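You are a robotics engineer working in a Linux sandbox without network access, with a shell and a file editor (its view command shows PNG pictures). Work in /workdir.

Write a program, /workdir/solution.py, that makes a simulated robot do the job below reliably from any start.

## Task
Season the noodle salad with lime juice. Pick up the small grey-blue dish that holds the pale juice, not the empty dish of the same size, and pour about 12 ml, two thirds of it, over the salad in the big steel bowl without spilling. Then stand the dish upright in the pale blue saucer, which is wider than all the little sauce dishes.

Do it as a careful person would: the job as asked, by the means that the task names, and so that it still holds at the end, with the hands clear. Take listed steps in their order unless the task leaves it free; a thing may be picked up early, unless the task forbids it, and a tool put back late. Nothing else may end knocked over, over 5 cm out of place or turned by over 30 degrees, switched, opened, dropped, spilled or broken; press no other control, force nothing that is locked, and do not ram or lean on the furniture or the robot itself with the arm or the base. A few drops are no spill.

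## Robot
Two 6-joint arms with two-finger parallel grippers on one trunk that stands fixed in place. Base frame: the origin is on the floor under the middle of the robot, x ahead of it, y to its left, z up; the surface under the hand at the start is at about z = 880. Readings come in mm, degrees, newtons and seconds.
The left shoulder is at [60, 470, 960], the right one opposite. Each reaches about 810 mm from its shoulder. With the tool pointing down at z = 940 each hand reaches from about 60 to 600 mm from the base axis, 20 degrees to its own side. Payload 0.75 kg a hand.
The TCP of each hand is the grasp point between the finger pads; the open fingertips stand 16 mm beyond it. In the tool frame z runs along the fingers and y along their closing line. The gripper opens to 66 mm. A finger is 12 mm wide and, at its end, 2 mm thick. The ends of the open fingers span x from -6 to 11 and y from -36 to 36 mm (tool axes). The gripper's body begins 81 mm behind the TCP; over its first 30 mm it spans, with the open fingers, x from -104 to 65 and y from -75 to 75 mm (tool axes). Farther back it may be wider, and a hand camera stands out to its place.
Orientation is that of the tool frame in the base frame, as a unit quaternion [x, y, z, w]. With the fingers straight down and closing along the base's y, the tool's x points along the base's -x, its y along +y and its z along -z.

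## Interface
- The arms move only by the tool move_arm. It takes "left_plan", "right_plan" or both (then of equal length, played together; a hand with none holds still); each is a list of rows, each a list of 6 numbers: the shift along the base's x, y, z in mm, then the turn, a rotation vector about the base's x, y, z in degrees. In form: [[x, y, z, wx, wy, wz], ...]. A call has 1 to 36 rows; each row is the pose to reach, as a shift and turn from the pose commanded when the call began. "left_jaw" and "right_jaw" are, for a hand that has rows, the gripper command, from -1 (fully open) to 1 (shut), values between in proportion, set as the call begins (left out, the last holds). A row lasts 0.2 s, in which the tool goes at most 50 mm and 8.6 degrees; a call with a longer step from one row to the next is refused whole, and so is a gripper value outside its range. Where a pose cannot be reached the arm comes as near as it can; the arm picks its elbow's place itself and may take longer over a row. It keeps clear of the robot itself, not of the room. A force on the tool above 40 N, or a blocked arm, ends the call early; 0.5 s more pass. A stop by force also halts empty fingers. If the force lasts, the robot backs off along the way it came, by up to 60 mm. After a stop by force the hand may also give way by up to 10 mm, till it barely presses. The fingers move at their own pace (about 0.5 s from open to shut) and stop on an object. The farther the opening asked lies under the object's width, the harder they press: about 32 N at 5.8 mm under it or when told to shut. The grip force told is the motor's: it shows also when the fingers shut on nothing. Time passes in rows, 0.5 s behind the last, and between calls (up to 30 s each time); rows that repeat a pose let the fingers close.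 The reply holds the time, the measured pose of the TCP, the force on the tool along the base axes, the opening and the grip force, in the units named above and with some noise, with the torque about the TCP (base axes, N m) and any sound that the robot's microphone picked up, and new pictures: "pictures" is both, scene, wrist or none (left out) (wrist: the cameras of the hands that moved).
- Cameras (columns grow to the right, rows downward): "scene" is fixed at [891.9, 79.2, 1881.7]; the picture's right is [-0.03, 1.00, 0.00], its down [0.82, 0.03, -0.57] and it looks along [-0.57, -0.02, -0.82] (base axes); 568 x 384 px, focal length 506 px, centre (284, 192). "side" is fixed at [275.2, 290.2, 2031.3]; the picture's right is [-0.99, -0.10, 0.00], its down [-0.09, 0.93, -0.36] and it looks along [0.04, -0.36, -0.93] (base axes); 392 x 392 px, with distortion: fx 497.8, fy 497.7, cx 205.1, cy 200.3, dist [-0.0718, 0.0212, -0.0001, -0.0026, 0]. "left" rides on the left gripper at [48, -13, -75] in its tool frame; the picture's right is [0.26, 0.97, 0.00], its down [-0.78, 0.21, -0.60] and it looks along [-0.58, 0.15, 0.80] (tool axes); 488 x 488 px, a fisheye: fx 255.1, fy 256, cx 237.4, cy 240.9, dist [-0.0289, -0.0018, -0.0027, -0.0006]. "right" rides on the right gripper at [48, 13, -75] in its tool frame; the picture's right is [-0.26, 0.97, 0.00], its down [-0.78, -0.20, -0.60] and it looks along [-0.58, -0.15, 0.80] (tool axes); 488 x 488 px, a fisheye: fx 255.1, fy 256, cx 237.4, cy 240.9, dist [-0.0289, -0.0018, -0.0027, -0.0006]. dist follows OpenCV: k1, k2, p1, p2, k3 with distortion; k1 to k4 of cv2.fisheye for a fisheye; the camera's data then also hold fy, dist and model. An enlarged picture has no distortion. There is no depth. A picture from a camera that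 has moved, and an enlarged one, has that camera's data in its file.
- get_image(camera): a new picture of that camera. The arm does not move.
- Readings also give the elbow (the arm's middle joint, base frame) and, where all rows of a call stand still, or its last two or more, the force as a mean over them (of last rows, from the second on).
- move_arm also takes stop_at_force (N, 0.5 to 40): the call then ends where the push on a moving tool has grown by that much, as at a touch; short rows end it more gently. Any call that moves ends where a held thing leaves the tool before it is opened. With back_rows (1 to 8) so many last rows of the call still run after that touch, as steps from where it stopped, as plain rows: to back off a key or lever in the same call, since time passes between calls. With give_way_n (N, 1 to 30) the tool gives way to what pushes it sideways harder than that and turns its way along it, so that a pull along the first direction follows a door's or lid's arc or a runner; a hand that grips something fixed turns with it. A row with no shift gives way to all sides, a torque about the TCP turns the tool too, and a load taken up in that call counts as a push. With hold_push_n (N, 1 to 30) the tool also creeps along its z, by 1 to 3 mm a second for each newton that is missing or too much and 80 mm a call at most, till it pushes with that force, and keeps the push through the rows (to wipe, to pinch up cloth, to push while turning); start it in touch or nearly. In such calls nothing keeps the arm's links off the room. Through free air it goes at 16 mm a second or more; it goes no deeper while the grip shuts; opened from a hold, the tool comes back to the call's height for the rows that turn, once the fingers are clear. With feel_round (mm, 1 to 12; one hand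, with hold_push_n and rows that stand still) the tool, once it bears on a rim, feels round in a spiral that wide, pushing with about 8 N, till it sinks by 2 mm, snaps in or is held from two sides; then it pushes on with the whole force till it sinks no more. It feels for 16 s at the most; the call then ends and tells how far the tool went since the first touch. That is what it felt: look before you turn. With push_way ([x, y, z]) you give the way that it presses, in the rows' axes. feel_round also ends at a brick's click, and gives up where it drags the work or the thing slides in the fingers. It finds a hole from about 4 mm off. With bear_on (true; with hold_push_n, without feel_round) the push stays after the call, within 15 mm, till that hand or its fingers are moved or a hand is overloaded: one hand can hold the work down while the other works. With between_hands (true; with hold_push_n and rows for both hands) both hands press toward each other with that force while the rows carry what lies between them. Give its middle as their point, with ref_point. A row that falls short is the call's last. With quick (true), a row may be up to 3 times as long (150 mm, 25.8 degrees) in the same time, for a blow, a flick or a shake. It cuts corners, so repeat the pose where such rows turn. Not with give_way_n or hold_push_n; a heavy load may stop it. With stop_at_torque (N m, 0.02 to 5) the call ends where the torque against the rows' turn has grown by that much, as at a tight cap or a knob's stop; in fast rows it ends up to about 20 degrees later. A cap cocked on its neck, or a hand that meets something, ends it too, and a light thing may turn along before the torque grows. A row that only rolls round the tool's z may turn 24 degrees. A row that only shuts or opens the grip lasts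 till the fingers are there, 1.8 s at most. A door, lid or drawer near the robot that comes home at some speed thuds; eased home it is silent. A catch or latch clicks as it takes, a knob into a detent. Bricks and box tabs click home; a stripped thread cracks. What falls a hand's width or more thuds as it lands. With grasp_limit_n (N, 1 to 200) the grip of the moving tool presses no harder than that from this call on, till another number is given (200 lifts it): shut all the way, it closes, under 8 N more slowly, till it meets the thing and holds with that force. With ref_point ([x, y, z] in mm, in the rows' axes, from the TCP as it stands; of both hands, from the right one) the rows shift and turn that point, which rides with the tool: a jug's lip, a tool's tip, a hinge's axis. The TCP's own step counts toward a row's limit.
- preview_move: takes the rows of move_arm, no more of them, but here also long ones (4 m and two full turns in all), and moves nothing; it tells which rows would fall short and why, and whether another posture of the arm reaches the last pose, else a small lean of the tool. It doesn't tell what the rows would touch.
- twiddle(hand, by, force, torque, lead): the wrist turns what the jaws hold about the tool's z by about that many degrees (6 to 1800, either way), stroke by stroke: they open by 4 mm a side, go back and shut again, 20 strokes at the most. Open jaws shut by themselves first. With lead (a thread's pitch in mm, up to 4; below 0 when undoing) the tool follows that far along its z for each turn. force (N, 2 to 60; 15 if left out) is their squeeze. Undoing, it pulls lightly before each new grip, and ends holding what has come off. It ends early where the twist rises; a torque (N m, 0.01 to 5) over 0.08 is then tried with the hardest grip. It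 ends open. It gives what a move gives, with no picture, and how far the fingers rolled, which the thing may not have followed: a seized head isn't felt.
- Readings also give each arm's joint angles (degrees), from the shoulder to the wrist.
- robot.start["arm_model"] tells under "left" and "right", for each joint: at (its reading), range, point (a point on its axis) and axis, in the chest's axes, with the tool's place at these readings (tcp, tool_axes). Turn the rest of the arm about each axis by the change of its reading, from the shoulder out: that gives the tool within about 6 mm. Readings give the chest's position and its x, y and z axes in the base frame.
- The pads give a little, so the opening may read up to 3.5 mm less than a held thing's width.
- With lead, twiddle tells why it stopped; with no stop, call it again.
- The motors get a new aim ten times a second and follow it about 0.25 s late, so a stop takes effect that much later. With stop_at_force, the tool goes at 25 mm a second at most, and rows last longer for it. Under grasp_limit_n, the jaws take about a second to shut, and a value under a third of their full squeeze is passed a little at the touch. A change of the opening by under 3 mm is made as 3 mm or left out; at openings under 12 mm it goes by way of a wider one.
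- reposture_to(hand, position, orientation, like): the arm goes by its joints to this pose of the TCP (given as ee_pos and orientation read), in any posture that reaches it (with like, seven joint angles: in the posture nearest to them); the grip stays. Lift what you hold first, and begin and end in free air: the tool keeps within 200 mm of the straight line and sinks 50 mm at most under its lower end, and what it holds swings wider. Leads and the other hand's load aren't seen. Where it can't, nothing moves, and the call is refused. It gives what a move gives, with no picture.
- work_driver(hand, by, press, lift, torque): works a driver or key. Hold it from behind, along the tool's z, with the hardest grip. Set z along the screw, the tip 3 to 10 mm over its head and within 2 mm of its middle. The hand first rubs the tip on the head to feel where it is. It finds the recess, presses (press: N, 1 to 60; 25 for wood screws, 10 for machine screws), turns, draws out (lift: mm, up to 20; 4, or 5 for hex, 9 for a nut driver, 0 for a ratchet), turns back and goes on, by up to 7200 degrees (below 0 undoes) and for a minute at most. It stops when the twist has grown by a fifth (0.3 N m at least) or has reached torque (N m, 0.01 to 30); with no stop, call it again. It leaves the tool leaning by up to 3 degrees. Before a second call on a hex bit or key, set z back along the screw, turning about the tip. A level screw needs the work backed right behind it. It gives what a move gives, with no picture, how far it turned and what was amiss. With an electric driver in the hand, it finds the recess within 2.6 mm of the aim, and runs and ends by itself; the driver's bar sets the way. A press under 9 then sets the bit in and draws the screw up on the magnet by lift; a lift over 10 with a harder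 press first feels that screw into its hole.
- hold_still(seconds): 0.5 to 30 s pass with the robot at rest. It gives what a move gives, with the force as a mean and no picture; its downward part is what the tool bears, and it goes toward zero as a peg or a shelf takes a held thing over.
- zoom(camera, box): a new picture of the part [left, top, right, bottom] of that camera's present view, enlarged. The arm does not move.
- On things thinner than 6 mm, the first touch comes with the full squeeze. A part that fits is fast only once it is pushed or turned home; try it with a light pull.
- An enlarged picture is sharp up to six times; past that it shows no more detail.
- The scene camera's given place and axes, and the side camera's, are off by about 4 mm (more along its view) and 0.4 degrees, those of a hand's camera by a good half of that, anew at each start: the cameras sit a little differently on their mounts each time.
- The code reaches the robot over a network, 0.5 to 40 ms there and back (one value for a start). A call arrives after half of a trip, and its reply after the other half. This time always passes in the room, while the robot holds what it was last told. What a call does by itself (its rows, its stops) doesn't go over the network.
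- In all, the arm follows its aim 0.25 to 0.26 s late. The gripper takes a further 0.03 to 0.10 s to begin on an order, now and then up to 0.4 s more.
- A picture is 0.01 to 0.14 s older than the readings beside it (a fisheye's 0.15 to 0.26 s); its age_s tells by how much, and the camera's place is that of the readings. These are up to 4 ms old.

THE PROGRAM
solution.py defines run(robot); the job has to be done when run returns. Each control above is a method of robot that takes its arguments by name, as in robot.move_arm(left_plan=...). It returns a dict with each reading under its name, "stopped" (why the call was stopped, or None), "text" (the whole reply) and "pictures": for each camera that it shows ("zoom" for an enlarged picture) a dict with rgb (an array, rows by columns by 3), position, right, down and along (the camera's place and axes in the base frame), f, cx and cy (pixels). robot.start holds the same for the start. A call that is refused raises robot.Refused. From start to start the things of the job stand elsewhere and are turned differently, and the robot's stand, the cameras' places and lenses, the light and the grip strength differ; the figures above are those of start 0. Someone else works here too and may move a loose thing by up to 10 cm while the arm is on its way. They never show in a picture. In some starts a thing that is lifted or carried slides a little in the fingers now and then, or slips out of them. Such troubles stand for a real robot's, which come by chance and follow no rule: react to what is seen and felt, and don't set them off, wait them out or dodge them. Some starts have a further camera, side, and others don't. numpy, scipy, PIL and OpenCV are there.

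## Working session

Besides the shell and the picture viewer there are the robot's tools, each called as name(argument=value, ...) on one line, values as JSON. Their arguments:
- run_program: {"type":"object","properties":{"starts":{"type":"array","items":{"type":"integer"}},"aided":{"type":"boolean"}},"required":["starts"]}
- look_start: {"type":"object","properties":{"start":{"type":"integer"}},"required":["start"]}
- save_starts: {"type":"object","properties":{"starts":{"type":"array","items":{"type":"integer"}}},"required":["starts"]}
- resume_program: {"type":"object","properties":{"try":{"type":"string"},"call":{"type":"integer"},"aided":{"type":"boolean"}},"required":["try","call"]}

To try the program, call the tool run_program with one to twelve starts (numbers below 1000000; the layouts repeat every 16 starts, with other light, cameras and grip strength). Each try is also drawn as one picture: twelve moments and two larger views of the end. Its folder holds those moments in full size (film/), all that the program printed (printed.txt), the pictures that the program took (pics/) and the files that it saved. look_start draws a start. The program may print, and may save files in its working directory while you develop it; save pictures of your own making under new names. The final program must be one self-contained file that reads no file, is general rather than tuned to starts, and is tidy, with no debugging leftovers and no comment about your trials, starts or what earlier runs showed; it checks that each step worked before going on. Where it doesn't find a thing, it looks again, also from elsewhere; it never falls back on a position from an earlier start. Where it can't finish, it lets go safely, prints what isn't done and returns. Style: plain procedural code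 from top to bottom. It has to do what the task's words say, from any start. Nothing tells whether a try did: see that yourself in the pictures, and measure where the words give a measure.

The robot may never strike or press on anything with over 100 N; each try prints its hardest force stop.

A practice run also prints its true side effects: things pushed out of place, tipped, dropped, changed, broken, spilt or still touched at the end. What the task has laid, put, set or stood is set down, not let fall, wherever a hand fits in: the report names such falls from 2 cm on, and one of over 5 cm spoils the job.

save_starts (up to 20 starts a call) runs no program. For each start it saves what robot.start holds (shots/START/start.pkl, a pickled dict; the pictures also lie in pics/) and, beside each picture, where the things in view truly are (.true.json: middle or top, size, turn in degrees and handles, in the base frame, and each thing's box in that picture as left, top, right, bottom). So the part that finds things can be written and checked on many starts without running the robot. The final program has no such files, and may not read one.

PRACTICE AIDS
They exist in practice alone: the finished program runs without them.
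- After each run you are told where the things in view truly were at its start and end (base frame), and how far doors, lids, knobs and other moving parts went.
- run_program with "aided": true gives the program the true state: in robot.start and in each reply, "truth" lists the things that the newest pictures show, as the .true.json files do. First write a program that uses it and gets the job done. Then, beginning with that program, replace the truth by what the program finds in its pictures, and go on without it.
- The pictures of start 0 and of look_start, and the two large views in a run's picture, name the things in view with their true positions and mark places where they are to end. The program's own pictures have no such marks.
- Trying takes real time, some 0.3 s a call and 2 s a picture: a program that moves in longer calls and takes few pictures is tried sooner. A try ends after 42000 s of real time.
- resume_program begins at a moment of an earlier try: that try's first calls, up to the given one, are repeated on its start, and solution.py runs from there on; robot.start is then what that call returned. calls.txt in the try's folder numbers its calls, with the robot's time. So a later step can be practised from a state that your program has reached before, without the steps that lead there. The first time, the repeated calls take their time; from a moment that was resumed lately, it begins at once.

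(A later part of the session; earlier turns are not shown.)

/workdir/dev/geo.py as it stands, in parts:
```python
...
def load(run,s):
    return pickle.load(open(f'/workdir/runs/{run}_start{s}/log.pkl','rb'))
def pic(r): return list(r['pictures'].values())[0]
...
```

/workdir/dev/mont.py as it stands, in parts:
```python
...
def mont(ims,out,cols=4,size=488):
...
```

View /workdir/dev/m.png

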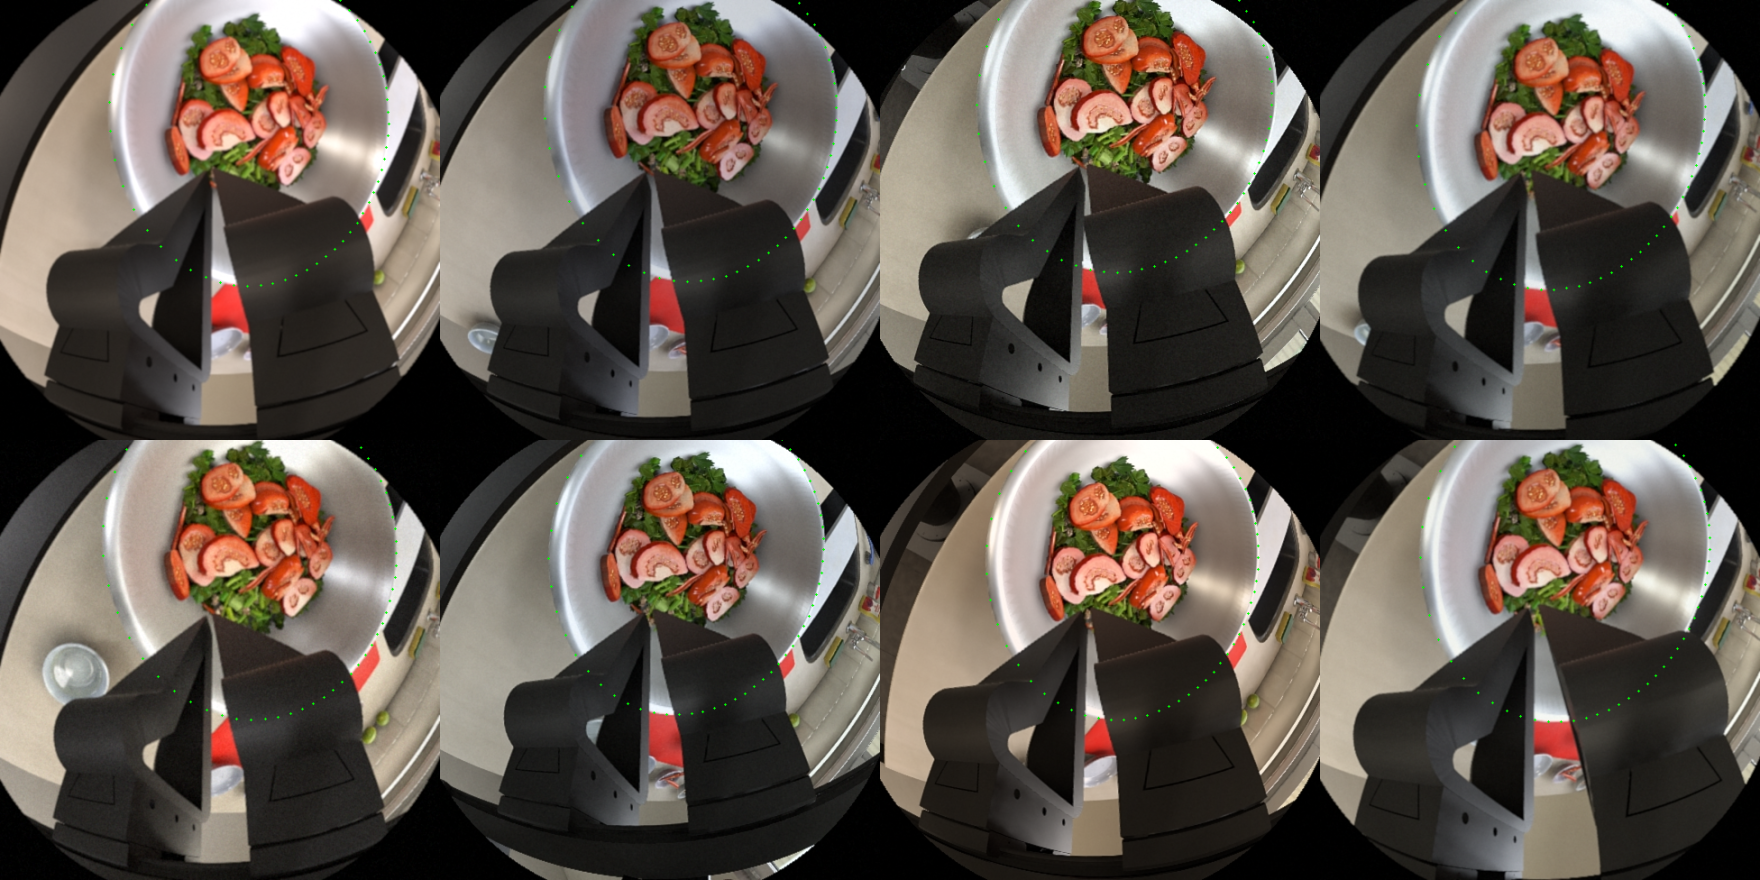

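```bash
cd /workdir; ls dev runs; wc -l dev/*.py; cat dev/lib0.py dev/motion.py
```

```text
dev:
cal.py
e1.py
e2.py
e2f.py
e3.py
e4.py
e5.py
e6.py
fit.py
geo.py
geo_body.py
kin.py
lib0.py
m.png
m_left0.png
m_left1.png
m_right0.png
m_right1.png
m_scene0.png
m_scene1.png
m_side0.png
m_side1.png
mont.py
motion.py
p.png
summ.py
v1.py
v10.py
v11.py
v2.py
v3.py
v4.py
v5.py
v6.py
v7.py
v8.py
v9.py

runs:
002_start0
003_start0
004_start0
005_start0
006_start0
007_start0
007_start1
007_start10
007_start13
007_start2
007_start27
007_start28
007_start6
   16 dev/cal.py
   15 dev/e1.py
   50 dev/e2.py
   21 dev/e2f.py
   21 dev/e3.py
   25 dev/e4.py
    8 dev/e5.py
   31 dev/e6.py
   87 dev/fit.py
   40 dev/geo.py
   28 dev/geo_body.py
   12 dev/kin.py
   48 dev/lib0.py
   15 dev/mont.py
  112 dev/motion.py
   26 dev/summ.py
   11 dev/v1.py
   10 dev/v10.py
   20 dev/v11.py
   26 dev/v2.py
   22 dev/v3.py
   20 dev/v4.py
   14 dev/v5.py
   16 dev/v6.py
   17 dev/v7.py
   23 dev/v8.py
   33 dev/v9.py
  767 total
import pickle, time
import numpy as np, cv2
from scipy.spatial.transform import Rotation as Rot

LOG=[]
def keep(tag,r):
    LOG.append((tag,r)); return r
def dump():
    pickle.dump(LOG,open('log.pkl','wb'))
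def pose(r,h='right'):
    return np.array(r[h+'_ee_pos'],float),Rot.from_quat(r[h+'_orientation'])
def project(c,P):
    P=np.atleast_2d(P)-c['position']
    x,y,z=P@c['right'],P@c['down'],P@c['along']
    fy=c.get('fy',c['f'])
    if c.get('model')=='fisheye':
        r=np.hypot(x,y)+1e-9; t=np.arctan2(r,z); k=c['dist']
        td=t*(1+k[0]*t**2+k[1]*t**4+k[2]*t**6+k[3]*t**8)
        return np.c_[c['cx']+c['f']*td*x/r,c['cy']+fy*td*y/r]
    x,y=x/z,y/z
    if c.get('model')=='radial':
        k1,k2,p1,p2,k3=c['dist']; r2=x*x+y*y; g=1+k1*r2+k2*r2**2+k3*r2**3
        x,y=x*g+2*p1*x*y+p2*(r2+2*x*x),y*g+p1*(r2+2*y*y)+2*p2*x*y
    return np.c_[c['cx']+c['f']*x,c['cy']+fy*y]
DOWN=Rot.from_quat([0,1,0,0])
def rv(x,y,z): return Rot.from_rotvec(np.radians([x,y,z]))
def goto(robot,r,p,R,step=35,turn=6,hold=2,h='right',**kw):
    p0,R0=pose(r,h)
    d=np.array(p)-p0; w=np.degrees((R*R0.inv()).as_rotvec())
    n=int(max(1,np.ceil(1.5*np.linalg.norm(d)/step),np.ceil(1.5*np.linalg.norm(w)/turn)))
    n=min(n,36-hold)
    s=np.arange(1,n+1)/n; s=s*s*(3-2*s)
    rows=[list(np.r_[d,w]*k) for k in s]; rows+= [rows[-1]]*hold
    r=robot.move_arm(**{h+'_plan':rows},**kw)
    p1,R1=pose(r,h)
    print('goto',np.round(p,1),'err',np.round(p1-p,1),np.round(np.degrees((R1*R.inv()).as_rotvec()),1),'F',r[h+'_ft_force'],'w',r[h+'_grip_width'],r['stopped'],'t',r['time_s'])
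    return r
def zoom_at(robot,cam,c,P,rad):
    P=np.array(P,float)
    u=project(c,P)[0]; s=c['f']*rad/np.linalg.norm(P-c['position'])
    H,W=c['rgb'].shape[:2]
    box=[max(0,u[0]-s),max(0,u[1]-s),min(W,u[0]+s),min(H,u[1]+s)]
    return robot.zoom(camera=cam,box=[int(round(b)) for b in box])
def thing(r,name):
    t=r['truth']
    if isinstance(t,dict): t=t.get('things',t)
    for a in t:
        if name in a['name']: return a
JOINTS = [0, 1, 3, 4, 5, 6]
FRICTION = np.array([0.2, 0.95, 0.45, 0.3, 0.25, 0.3])


def joints(reading):
    return np.array(reading["right_joint angles"], float)[JOINTS]


def forward(model, q):
    """Tool position, orientation and Jacobian (per degree) at joint angles q."""
    turn, shift, axes = np.eye(3), np.zeros(3), []
    for angle, j in zip(q, JOINTS):
        axis, point = unit(model["axis"][j]), np.array(model["point"][j], float)
        axes.append((turn @ axis, turn @ point + shift))
        step = cv2.Rodrigues(axis * np.radians(angle - model["at"][j]))[0]
        turn, shift = turn @ step, turn @ (point - step @ point) + shift
    tcp = turn @ model["tcp"] + shift
    a, o = np.array(axes).transpose(1, 0, 2)
    jacobian = np.hstack([np.radians(np.cross(a, tcp - o)), a]).T
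    return tcp + model["chest"], Rot.from_matrix(turn @ np.array(model["tool_axes"]).T), jacobian


def pose_gap(p, R, p0, R0):
    return np.r_[p - p0, np.degrees((R * R0.inv()).as_rotvec())]


def inverse(model, p, R, q):
    """Joint angles near q for a tool pose, and whether they reach it."""
    for _ in range(40):
        p0, R0, jacobian = forward(model, q)
        gap = pose_gap(p, R, p0, R0)
        if np.abs(gap).max() < 0.01:
            break
        step = np.linalg.solve(jacobian.T @ jacobian + 0.003 * np.eye(6), jacobian.T @ gap)
        q = q + step / max(1, np.abs(step).max() / 15)
    low, high = np.array(model["range"])[JOINTS].T
    return q, np.abs(gap).max() < 0.5 and bool(np.all((q > low) & (q < high)))


def unit(v):
    v = np.asarray(v, float)
    return v / np.linalg.norm(v, axis=-1, keepdims=True)


def new_arm(robot):
    start = robot.start
    model = dict(start["arm_model"]["right"], chest=np.array(start["chest position"], float))
    return {"robot": robot, "model": model, "now": start, "aim": pose(start),
            "lag": np.array([-FRICTION, FRICTION])}


def follow(arm, path, hold=2, **options):
    """Run through tool poses, one a row, leading each joint by its friction."""
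    model, q = arm["model"], joints(arm["now"])
    q = inverse(model, *pose(arm["now"]), q)[0]
    first = q
    lead = inverse(model, *arm["aim"], q)[0] - q
    rows, way, mark = [], np.zeros(6), q
    for p, R in path:
        q, reached = inverse(model, p, R, q)
        if not reached:
            raise RuntimeError("a pose is out of reach")
        moved = np.abs(q - mark) > 0.06
        way, mark = np.where(moved, np.sign(q - mark), way), np.where(moved, q, mark)
        wanted = np.where(way > 0, arm["lag"][1], np.where(way < 0, arm["lag"][0], lead))
        lead = lead + np.clip(wanted - lead, -0.6 * FRICTION, 0.6 * FRICTION)
        rows.append(pose_gap(*forward(model, q + lead)[:2], *arm["aim"]))
    for _ in range(hold):
        lead = lead + np.clip(wanted - lead, -0.6 * FRICTION, 0.6 * FRICTION)
        rows.append(pose_gap(*forward(model, q + lead)[:2], *arm["aim"]))
    reply = arm["robot"].move_arm(right_plan=np.array(rows).tolist(), **options)
    arm["now"] = reply
    if reply["stopped"]:
        arm["aim"] = pose(reply)
        return reply
    arm["aim"] = forward(model, q + lead)[:2]
    real = inverse(model, *pose(reply), q)[0]
    lag = q + lead - real
    TRACE.append((q, real - first, way, lag, real - q))
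    for j in np.flatnonzero(way * (real - first) > 0.5):
        side = int(way[j] > 0)
        arm["lag"][side, j] += 0.6 * (np.clip(lag[j], -2 * FRICTION[j], 2 * FRICTION[j]) - arm["lag"][side, j])
    return reply


TRACE = []


def move(arm, p, R, speed=150, spin=30, point=np.zeros(3), hold=2, **options):
    """Move smoothly to a pose; the given tool point goes straight. Peak speeds in mm/s and deg/s."""
    p0, R0 = pose(arm["now"])
    turn = (R * R0.inv()).as_rotvec()
    begin, end = p0 + R0.apply(point), p + R.apply(point)
    seconds = 1.6 * max(np.linalg.norm(end - begin) / speed, np.degrees(np.linalg.norm(turn)) / spin)
    rows = max(3, int(np.ceil(seconds / 0.2)))
    parts = int(np.ceil(rows / (36 - hold)))
    rows = int(np.ceil(rows / parts))
    ease = 0.5 - 0.5 * np.cos(np.pi * np.arange(1, rows + 1) / rows)
    for part in range(parts):
        path = []
        for s in (part + ease) / parts:
            Rs = Rot.from_rotvec(turn * s) * R0
            path.append((begin + s * (end - begin) - Rs.apply(point), Rs))
        reply = follow(arm, path, hold, **options)
        if reply["stopped"]:
            break
    p1, R1 = pose(reply)
    NOTE.append(f"move {np.round(p, 1)} err {np.round(pose_gap(p1, R1, p, R), 1)} F {reply['right_ft_force']} w {reply['right_grip_width']} t {reply['time_s']} {reply['stopped'] or ''}")
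    return reply


NOTE = []
```

```bash
cd /workdir; cat dev/geo.py dev/e2f.py dev/fit.py dev/cal.py dev/v11.py dev/e4.py dev/e6.py
```

```text
import sys; sys.path.insert(0,'/workdir/dev')
from lib0 import *
from mont import mont
from scipy.optimize import least_squares
from scipy.ndimage import map_coordinates, gaussian_filter1d
def rays(c,uv):
    uv=np.atleast_2d(uv).astype(float)
    x=(uv[:,0]-c['cx'])/c['f']; y=(uv[:,1]-c['cy'])/c.get('fy',c['f'])
    if c.get('model')=='fisheye':
        td=np.hypot(x,y)+1e-9; t=td.copy(); k=c['dist']
        for _ in range(8): t=td/(1+k[0]*t**2+k[1]*t**4+k[2]*t**6+k[3]*t**8)
        v=np.c_[np.sin(t)*x/td,np.sin(t)*y/td,np.cos(t)]
    else: v=np.c_[x,y,np.ones_like(x)]
    v=v@np.array([c['right'],c['down'],c['along']])
    return v/np.linalg.norm(v,axis=1)[:,None]
def ring(C,n,r,a):
    n=np.array(n)/np.linalg.norm(n); u=np.cross([0,1,0],n); u/=np.linalg.norm(u); v=np.cross(n,u)
    return C+r*(np.cos(a)[:,None]*u+np.sin(a)[:,None]*v)
def samp(img,uv):
    return map_coordinates(img,[uv[...,1],uv[...,0]],order=1,mode='nearest')
def edges(c,img,C,n,r,w,sign,N=120):
    a=np.arange(N)*2*np.pi/N
    u=project(c,ring(C,n,r,a)); t=np.roll(u,-1,0)-np.roll(u,1,0); m=np.c_[t[:,1],-t[:,0]]; m/=np.linalg.norm(m,axis=1)[:,None]
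    if np.sum((u-u.mean(0))*m)<0: m=-m
    s=np.arange(-w,w+.1,.25)
    g=gaussian_filter1d(samp(img,u[:,None]+s[None,:,None]*m[:,None]),4,axis=1,order=1)*sign
    k=g.argmax(1)
    return u+s[k][:,None]*m,g.max(1)
def plane_res(c,uv,C,n,r):
    n=np.array(n)/np.linalg.norm(n); v=rays(c,uv); t=((C-c['position'])@n)/(v@n)
    return np.linalg.norm(c['position']+v*t[:,None]-C,axis=1)-r
def toolcam(c,r):
    p,R=pose(r); d=dict(c); d['position']=R.inv().apply(c['position']-p)
    for k in('right','down','along'): d[k]=R.inv().apply(c[k])
    return d
def load(run,s):
    return pickle.load(open(f'/workdir/runs/{run}_start{s}/log.pkl','rb'))
def pic(r): return list(r['pictures'].values())[0]
S7=(0,1,2,6,10,13,27,28)
np.set_printoptions(suppress=True,linewidth=200,precision=2)
def fit_dish(c,C=None,n=None):
    f=cv2.GaussianBlur(c['rgb'].astype(np.float32),(0,0),1)+1
    br=np.log(f[...,2]/f[...,0]); bg=np.log(f[...,2]/f[...,1]); dark=cv2.dilate((f.max(2)<75).astype(np.uint8),np.ones((13,13))).astype(np.float32)
    ws=(10,6,4,3)
    if C is None:
        m=((br>np.percentile(br,50)+0.12)&(dark==0)).astype(np.uint8); _,lab,st,ce=cv2.connectedComponentsWithStats(cv2.morphologyEx(m,cv2.MORPH_CLOSE,np.ones((15,15))))
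        k=1+st[1:,4].argmax(); u=st[k,:2]+st[k,2:4]/2
        v=rays(c,u)[0]; C=c['position']+v*(906-c['position'][2])/v[2]; n=np.array([0,0,1.]); ws=(20,10,6,4)
    else: ws=(20,12,6,4,3)
    for w in ws:
        e,g=edges(c,br,C,n,33,w,-1); ok=samp(dark,e)<.1; e=e[ok]
        s=least_squares(lambda p:np.r_[plane_res(c,e,p[:3],[p[3],p[4],1],33),(p[3:]-n[:2]/n[2])*(100 if w>10 else 0)],np.r_[C,n[:2]/n[2]],loss='cauchy',f_scale=.2 if w<10 else .6); C=s.x[:3]; n=np.r_[s.x[3:],1]
    n=n/np.linalg.norm(n)
    print('dish',C.round(1),np.degrees(n[:2]).round(1),len(e),np.median(abs(s.fun)).round(2))
    return C,n
def pinch_pose(C,n,e,al,s,back=0):
    e=e-n*(e@n); e/=np.linalg.norm(e); al=np.radians(al)
    z=-np.cos(al)*n-np.sin(al)*e; y=-np.cos(al)*e+np.sin(al)*n
    return C+31.4*e+z*(s-16-back),Rot.from_matrix(np.c_[np.cross(y,z),y,z])
def tr(r):
    t=thing(r,'lime juice'); print('   truth',t and {k:t[k] for k in('centre','tilt','yaw','foot_top_z')},r['right_grip_width'],r['right_grip_force']); return t
UP = np.array([0.0, 0.0, 1.0])
DISH = {"radius": 31.8, "lip": 1.4, "height": 25.7, "flare": 28}
SAUCER = {"radius": 45.6, "lip": 1.4, "height": 20.0, "flare": 45}
BOWL = {"radius": 137.0, "lip": 2.0, "height": 96.0, "flare": 40}
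ROUND = np.linspace(0, 2 * np.pi, 120, endpoint=False)


def across(n):
    """Two unit vectors square to n and to each other."""
    u = unit(np.cross(n, np.eye(3)[np.argmin(np.abs(n[:2]))]))
    return u, np.cross(n, u)


def spokes(n):
    u, v = across(n)
    return np.cos(ROUND)[:, None] * u + np.sin(ROUND)[:, None] * v


def sample(image, uv):
    return map_coordinates(image, [uv[..., 1], uv[..., 0]], order=1, mode="nearest")


def tints(cam):
    """Log colour ratios of a picture and a mask of what is too dark or off its edge to use."""
    if "tints" not in cam:
        rgb = cv2.GaussianBlur(cam["rgb"].astype(np.float32), (0, 0), 1.0)
        red, green, blue = np.log(rgb + 6).transpose(2, 0, 1)
        bright = rgb.max(2)
        dark = (bright < 0.42 * np.percentile(bright, 85)).astype(np.uint8)
        dark[:2] = dark[-2:] = dark[:, :2] = dark[:, -2:] = 1
        cam["tints"] = {"blue": blue - red, "green": green - blue, "light": green,
                        "dark": cv2.dilate(dark, np.ones((5, 5))).astype(np.float32)}
    return cam["tints"]


def seek_edges(cam, points, tint, reach, margin=0.0):
    """Along a closed curve, the nearest place where a tint falls outward: pixels, normals, px per mm, strength."""
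    uv = project(cam, points)
    along = np.roll(uv, -1, 0) - np.roll(uv, 1, 0)
    normal = unit(np.c_[along[:, 1], -along[:, 0]])
    normal *= np.sign(np.sum((uv - uv.mean(0)) * normal))
    side = unit(np.cross(points - cam["position"], np.roll(points, -1, 0) - np.roll(points, 1, 0)))
    scale = np.abs(np.sum((project(cam, points + side) - uv) * normal, 1))
    step = max(reach / 24, 0.25 / np.median(scale))
    offsets = np.arange(-32, 33) * step
    grid = uv[:, None] + ((offsets + margin) * scale[:, None])[..., None] * normal[:, None]
    profile = gaussian_filter1d(sample(tints(cam)[tint], grid), 1.0, axis=0, mode="wrap")
    fall = -gaussian_filter1d(profile, 3, axis=1, order=1) * 7.5
    fall[sample(tints(cam)["dark"], grid) > 0.1] = 0
    best = np.clip((np.minimum(fall, 0.2 + 0.02 * fall) * np.exp(-0.5 * (offsets / reach) ** 2)).argmax(1), 1, 63)
    rows = np.arange(len(points))
    before, peak, after = fall[rows, best - 1], fall[rows, best], fall[rows, best + 1]
    fine = np.clip(0.5 * (before - after) / np.minimum(before - 2 * peak + after, -1e-9), -1, 1)
    found = uv + ((offsets[best] + fine * step) * scale)[:, None] * normal
    return found, normal, scale, np.where((before > 0) & (after > 0), peak, 0)


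def misses(cam, points, edges):
    found, normal, scale, _ = edges
    return np.sum((project(cam, points) - found) * normal, 1) / scale


def fit_rim(cam, shape, centre, axis, reaches, stiff=0.3):
    """Fit a vessel's rim to a picture: centre, axis, and the share of the rim in view that agrees."""
    prior, (u, v) = axis, across(axis)
    ring = spokes(prior)

    def rim(x):
        n = unit(prior + np.radians(x[3]) * u + np.radians(x[4]) * v)
        return x[:3] + shape["radius"] * unit(ring - np.outer(ring @ n, n)), n

    x = np.r_[centre, 0.0, 0.0]
    for reach in reaches:
        points, n = rim(x)
        edges = seek_edges(cam, points, "blue", reach, shape["lip"])
        sight = cam["position"] - points
        clear = np.sum(sight * ring, 1) < np.tan(np.radians(shape["flare"])) * (sight @ n)
        seen = sample(tints(cam)["dark"], project(cam, points)) < 0.1
        weight = np.clip(edges[3] / 0.06, 0, 1) * np.where(clear, 1, 0.15) * seen
        spread = max(reach / 6, 0.15)
        for _ in range(3):
            trust = weight / (1 + (misses(cam, rim(x)[0], edges) / (3 * spread if _ == 0 else spread)) ** 2)
            x = least_squares(lambda x: np.r_[np.sqrt(trust) * misses(cam, rim(x)[0], edges) / spread,
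                                              stiff * x[3:], 0.02 * (x[:3] - centre)], x, max_nfev=4).x
    points, n = rim(x)
    agree = (np.abs(misses(cam, points, edges)) < 2.5 * spread) & (edges[3] > 0.02)
    return x[:3], n, np.sum(agree & clear & seen) / max(np.sum(clear & seen), 45)
TIP = np.array([7.5, 33.0, 16.0])


def find_tip(cam, side):
    """Where the front inner corner of an open finger appears on the plane of the tips (camera in tool axes)."""
    grain = 0.2
    x, y = np.meshgrid(np.arange(-18, 18, grain) + TIP[0], side * (np.arange(-16, 16, grain) + TIP[1]), indexing="ij")
    uv = project(cam, np.c_[x.ravel(), y.ravel(), np.full(x.size, TIP[2])]).reshape(*x.shape, 2)
    patch = sample(cam["rgb"].max(2).astype(np.float32), uv)
    dark, light = np.percentile(patch, [10, 70])
    patch = np.clip((patch - dark) / max(light - dark, 30), 0.2, 0.6)
    a, b = np.meshgrid(np.arange(-30, 16) * grain, np.arange(-15, 31) * grain, indexing="ij")
    corner = 1 - ((b >= 0) & (a <= -0.25 * np.maximum(b - 2, 0))).astype(np.float32)
    match = cv2.matchTemplate(patch.astype(np.float32), corner, cv2.TM_CCOEFF_NORMED)
    i, j = np.unravel_index(match.argmax(), match.shape)
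    return np.array([x[i + 30, j + 15] + grain / 2, y[i + 30, j + 15] - side * grain / 2, TIP[2]]), match[i, j]
from v8 import *
exec(open('cal.py').read())
def calib(L):
    c=toolcam(pic(L['cal']),L['cal']['state']); a,b=find_tip(c,-1)[0],find_tip(c,1)[0]; k=66.2/(b[1]-a[1])
    return TIP*[1,0,1]-k*((a+b)/2-c['position'])-c['position']
def draw(c,shape,C,n,crop=None):
    im=c['rgb'][...,::-1].copy()
    for u in project(c,C+(shape['radius']+shape['lip'])*spokes(n))[::2]: cv2.circle(im,tuple(u.round().astype(int).tolist()),1,(0,255,0),-1)
    return im
if __name__=='__main__':
  o=[]
  for s in S7:
    L=dict(load('007',s)); off=calib(L); B=np.array(thing(L['start'],'steel')['centre'])+[0,0,47]; S=B+[195,-289,-76]
    line=f'{s} {off.round(1)}'
    for t,shape,P,re in (('bowl',BOWL,B,(14,10,6,3,2,1.2)),('saucer_z',SAUCER,S,(14,10,6,3,1.5,.8))):
        c=dict(pic(L[t])); c['position']=c['position']+pose(L[t]['state'])[1].apply(off)
        C,n,q=fit_rim(c,shape,P,UP,re); line+=f' | {t} {(C-P).round(1)} {np.degrees(n[:2]).round(1)} {q:.2f}'
        if t=='bowl': o.append(draw(c,shape,C,n))
    print(line)
  mont(o,'m.png',4,440)
SIDE=[0]
def run(robot):
    r=robot.start; Ct=np.array([3.2,26.4,14.1]); nt=np.array([.02,.42,-.907]); nt/=np.linalg.norm(nt)
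    B=np.array([360,20,0.]); e=np.array([60,-470,0])-B; e/=np.linalg.norm(e)
    up=np.array([-.028,.055,1]); up/=np.linalg.norm(up)
    def frame(n,e):
        e=e-n*(e@n); e/=np.linalg.norm(e); return Rot.from_matrix(np.c_[e,np.cross(n,e),n])
    Ft=frame(nt,-Ct*[0,1,0]); Fw=frame(up,e); R0=Fw*Ft.inv()
    d=R0.apply([1,0,0]); d-=up*(d@up); d/=np.linalg.norm(d)
    Lt=Ct+31.5*R0.inv().apply(d); L=B+35*e+[0,0,1000]
    p,R=pose(r)
    r=keep('m',goto(robot,r,p+[0,0,25],R,step=8))
    r=keep('m',goto(robot,r,L+[0,0,25]-R0.apply(Lt),R0,step=12,turn=2))
    r=keep('m',goto(robot,r,L-R0.apply(Lt),R0,step=6,turn=2))
    def tilt(r,a,hold):
        R=Rot.from_rotvec(np.cross(up,d)*np.radians(a))*R0
        r=keep('t%d'%a,goto(robot,r,L-R.apply(Lt),R,step=6,turn=2,hold=hold,pictures='both')); tr(r)
        p,R=pose(r); C=p+R.apply(Ct)
        keep('zv',zoom_at(robot,'right',r['pictures']['right'],C,44))
        keep('zs',zoom_at(robot,'side',SIDE[0],C+[0,0,-5],60))
        return r
    SIDE[0]=keep('side',robot.get_image(camera='side'))['pictures']['side']
    for a in (0,12,18,0,24,0,30,0,36,0,42,0,50,0):
        r=tilt(r,a,12)
    dump()
def shot(arm,tag,cam='right'):
    r=arm['robot'].get_image(camera=cam); r['state']=arm['now']; keep(tag,r); return r['pictures'][cam]
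def zshot(arm,tag,c,P,rad,cam='right'):
    r=zoom_at(arm['robot'],cam,c,P,rad); r['state']=arm['now']; keep(tag,r); return r['pictures']['zoom']
def run(robot):
    import io,contextlib
    r=keep('start',robot.start); arm=new_arm(robot)
    D=np.array(thing(r,'lime juice')['centre']); B=np.array(thing(r,'steel')['centre']); S=B+[195,-289,-27]
    sc=r['pictures']['scene']
    try:
      with contextlib.redirect_stdout(io.StringIO()):
        zshot(arm,'sc_dish',sc,D,65,'scene'); zshot(arm,'sc_saucer',sc,S,80,'scene')
        zshot(arm,'sd_dish',r['pictures']['side'],D,65,'side')
        move(arm,np.array([B[0]+20,B[1]-235,1070]),DOWN)
        c=shot(arm,'cal'); p,R=pose(arm['now'])
        for y in (-33,33): zshot(arm,'tip%d'%y,c,p+R.apply([3,y,12]),16)
        zshot(arm,'cal_saucer',c,S,100)
        e=unit(np.r_[(D-B)[:2],0]); C=D+[0,0,13]; n=np.array([0,0,1.])
        p,R=pinch_pose(C,n,e,25,9,100); move(arm,p+R.apply([-25,0,0]),R,right_jaw=0.35)
        c=shot(arm,'far'); z=zshot(arm,'far_z',c,C,70); C,n=fit_dish(z)
        if abs(n[:2]).max()>.14: n=np.array([0,0,1.])
        for back in (55,30):
            p,R=pinch_pose(C,n,e,25,9,back); move(arm,p,R,speed=60)
            c=shot(arm,'near%d'%back); z=zshot(arm,'near_z%d'%back,c,C,42)
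        p,R=pose(arm['now']); move(arm,p+[0,0,90],R)
        e=unit(np.r_[np.array([60,-470])-B[:2],0]); n=np.array([0,0,1.])
        p,R=pinch_pose(np.r_[B[:2],1020]+70*e,n,e,25,12); move(arm,p,R,right_jaw=0.9); shot(arm,'bowl')
        e=unit(np.r_[np.array([60,-470])-S[:2],0])
        p,R=pinch_pose(np.r_[S[:2],1020]+40*e,n,e,25,12); move(arm,p+R.apply([-60,0,0]),R); c=shot(arm,'saucer'); zshot(arm,'saucer_z',c,S,90)
    except Exception as x: print('EXC',repr(x))
    keep('trace',TRACE); keep('note',NOTE); dump()
```

```bash
cd /workdir; cat dev/v8.py; ls runs/007_start0 runs/005_start0; cat shots/0/*.true.json | head -c 3500; ls shots/0 shots/0/pics
```

```text
from geo import *
exec(open('motion.py').read()); exec(open('fit.py').read())
def first(c):
    t=tints(c); br=t['blue']
    m=((br>np.percentile(br,50)+0.10)&(t['dark']==0)).astype(np.uint8); _,lab,st,ce=cv2.connectedComponentsWithStats(cv2.morphologyEx(m,cv2.MORPH_CLOSE,np.ones((15,15))))
    k=1+st[1:,4].argmax(); v=rays(c,st[k,:2]+st[k,2:4]/2)[0]; return c['position']+v*(906-c['position'][2])/v[2]
def free_juice(c,C,n,p=(26.,8.5)):
    p=np.array(p); sp=spokes(n)
    for reach in (3,2,1,.6):
        f=lambda p:C-n*p[1]+p[0]*sp
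        P=f(p); e=seek_edges(c,P,'green',reach); v=c['position']-P; top=P+v*(p[1]/(v@n))[:,None]
        w=(np.linalg.norm(top-C,axis=1)<29.3)*np.clip(e[3]/.03,0,1)
        s=least_squares(lambda p:w*misses(c,f(p),e),p,loss='cauchy',f_scale=.15); p=s.x
    return p,np.sum((w>.5)&(abs(s.fun)<.3))
if __name__=='__main__':
  for s in S7:
    L=dict(load('007',s)); print(s)
    for t in ('sc_dish','sd_dish','far_z','near_z55','near_z30'):
        c=pic(L[t]); t0=time.time()
        if t[0]=='s': C,n,q=fit_rim(c,DISH,first(c),UP,(6,3,1.5,.8),stiff=3)
        elif t=='far_z': C,n,q=fit_rim(c,DISH,first(c),UP,(6,3,1.5,.8))
        else: C,n,q=fit_rim(c,DISH,C,n,(6,3,1.5,.8))
        print('   ',t,C.round(1),np.degrees(n[:2]).round(1),round(q,2),'obl',round(np.degrees(np.arccos(unit(c['position']-C)@n))),'juice',*free_juice(c,C,n),round(time.time()-t0,2))
runs/005_start0:
calls.txt
film
film.png
log.pkl
pics
printed.txt
solution.py

runs/007_start0:
calls.txt
film
film.png
log.pkl
pics
printed.txt
solution.py
shots/0:
pics
start.pkl

shots/0/pics:
000_left.json
000_left.png
000_left.true.json
000_right.json
000_right.png
000_right.true.json
000_scene.json
000_scene.png
000_scene.true.json
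000_side.json
000_side.png
000_side.true.jsoncat: 'shots/0/*.true.json': No such file or directory
```

View /workdir/start0/pics/000_scene.png

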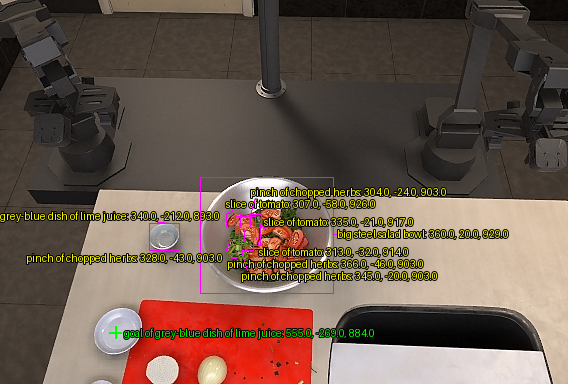

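View /workdir/start0/pics/000_right.png

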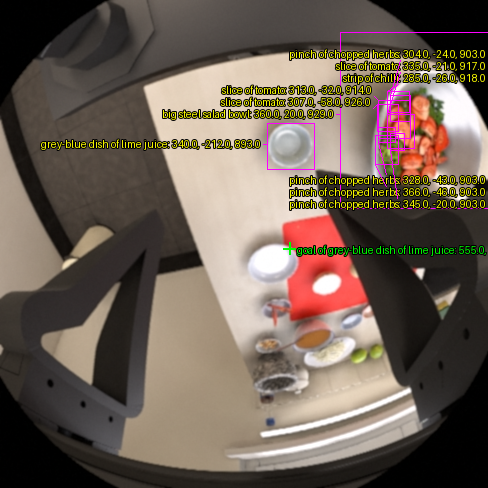

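View /workdir/runs/005_start0/film.png

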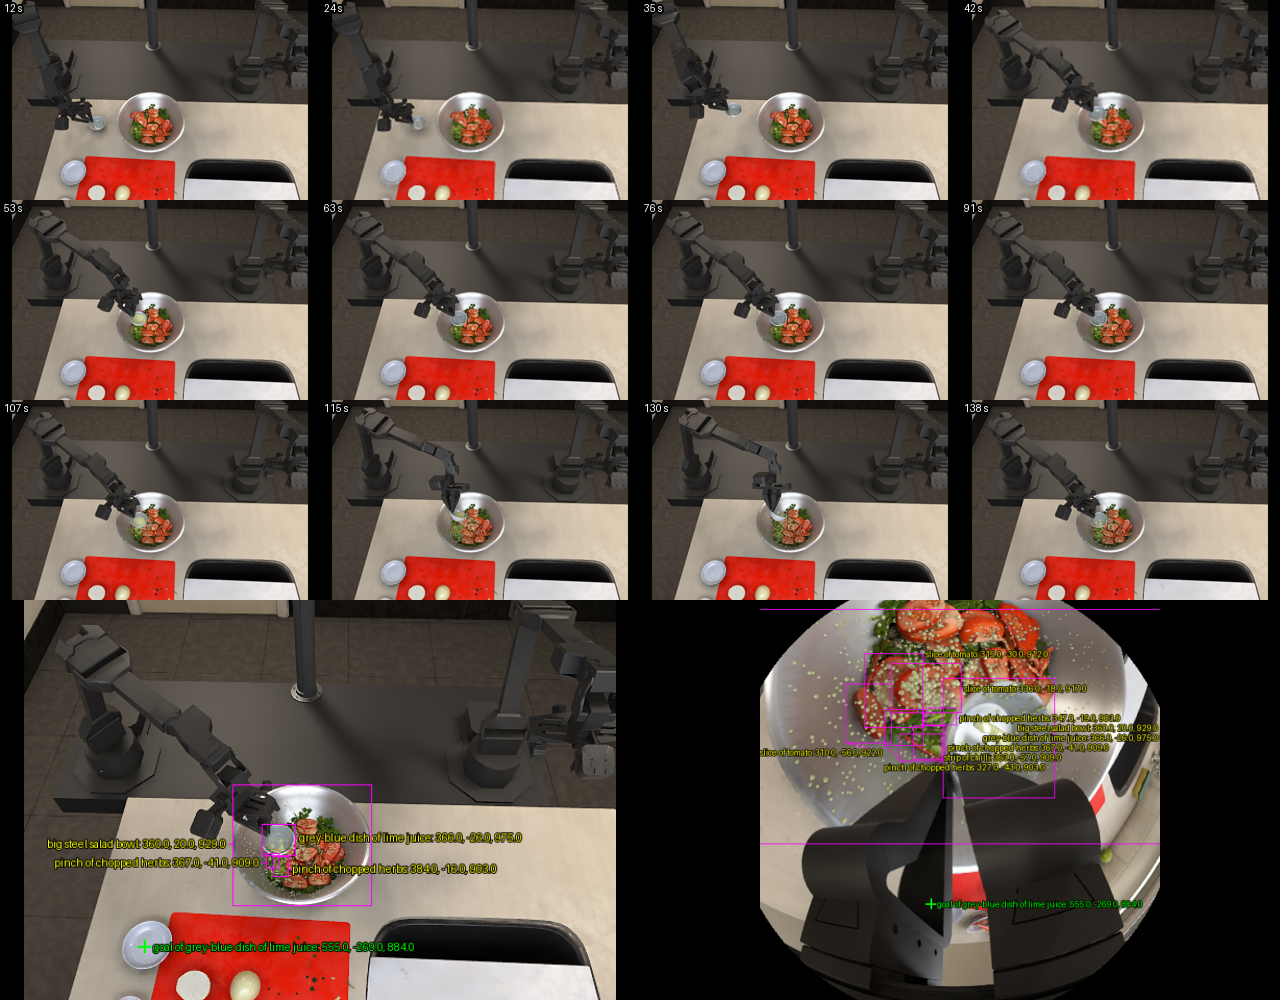

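```bash
cd /workdir; cat > dev/v12.py <<'E'
from geo import *
L=load('005',0)
print([t for t,_ in L])
zv=[pic(r)['rgb'][...,::-1] for t,r in L if t=='zv']
zs=[pic(r)['rgb'][...,::-1] for t,r in L if t=='zs']
print(zv[0].shape)
mont([zv[i] for i in (0,1,2,4,6,8)]+[zs[i] for i in (0,1,2,4,6,8)],'m.png',6,300)
E
cd dev; python3 v12.py; cat mont.py; python3 -c "
import json
for a in json.load(open('/workdir/shots/0/pics/000_scene.true.json')) if isinstance(json.load(open('/workdir/shots/0/pics/000_scene.true.json')),list) else json.load(open('/workdir/shots/0/pics/000_scene.true.json')).items(): print(str(a)[:600])
"
```

```text
['m', 'm', 'm', 'side', 't0', 'zv', 'zs', 't12', 'zv', 'zs', 't18', 'zv', 'zs', 't0', 'zv', 'zs', 't24', 'zv', 'zs', 't0', 'zv', 'zs', 't30', 'zv', 'zs', 't0', 'zv', 'zs', 't36', 'zv', 'zs', 't0', 'zv', 'zs', 't42', 'zv', 'zs', 't0', 'zv', 'zs', 't50', 'zv', 'zs', 't0', 'zv', 'zs']
(488, 488, 3)
import sys,cv2,numpy as np
def mont(ims,out,cols=4,size=488):
    o=[]
    for im in ims:
        if isinstance(im,str):
            n=im; im=cv2.imread(im)
        else: n=''
        s=size/max(im.shape[:2]); im=cv2.resize(im,None,fx=s,fy=s,interpolation=cv2.INTER_AREA if s<1 else cv2.INTER_CUBIC)
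        c=np.zeros((size,size,3),np.uint8); c[:im.shape[0],:im.shape[1]]=im[:size,:size]
        if n: cv2.putText(c,n.split('/')[-1][:-4],(3,14),0,0.45,(0,255,255),1)
        o.append(c)
    while len(o)%cols: o.append(np.zeros_like(o[0]))
    cv2.imwrite(out,np.vstack([np.hstack(o[i:i+cols]) for i in range(0,len(o),cols)]))
if __name__=='__main__':
    mont(sys.argv[4:],sys.argv[1],int(sys.argv[2]),int(sys.argv[3]))
('time_s', 0.0)
('things', [{'name': 'grey-blue dish of lime juice', 'centre': [340.0, -212.0, 893.0], 'size': [66.0, 66.0, 27.0], 'yaw': 140.0, 'tilt': 0, 'foot_top_z': [880.0, 907.0], 'box': [149, 223, 179, 250]}, {'name': 'big steel salad bowl', 'centre': [360.0, 20.0, 929.0], 'size': [278.0, 278.0, 98.0], 'yaw': -90.0, 'tilt': 0, 'foot_top_z': [880.0, 978.0], 'box': [200, 177, 333, 293]}, {'name': 'saucer', 'top': [555.0, -269.0, 884.0], 'size': [53.0, 53.0], 'yaw': -90.0}, {'name': 'slice of tomato', 'centre': [307.0, -58.0, 926.0], 'size': [29.0, 34.0, 19.0], 'yaw': -90.0, 'tilt': 7, 'foot_top_z': [914.
```

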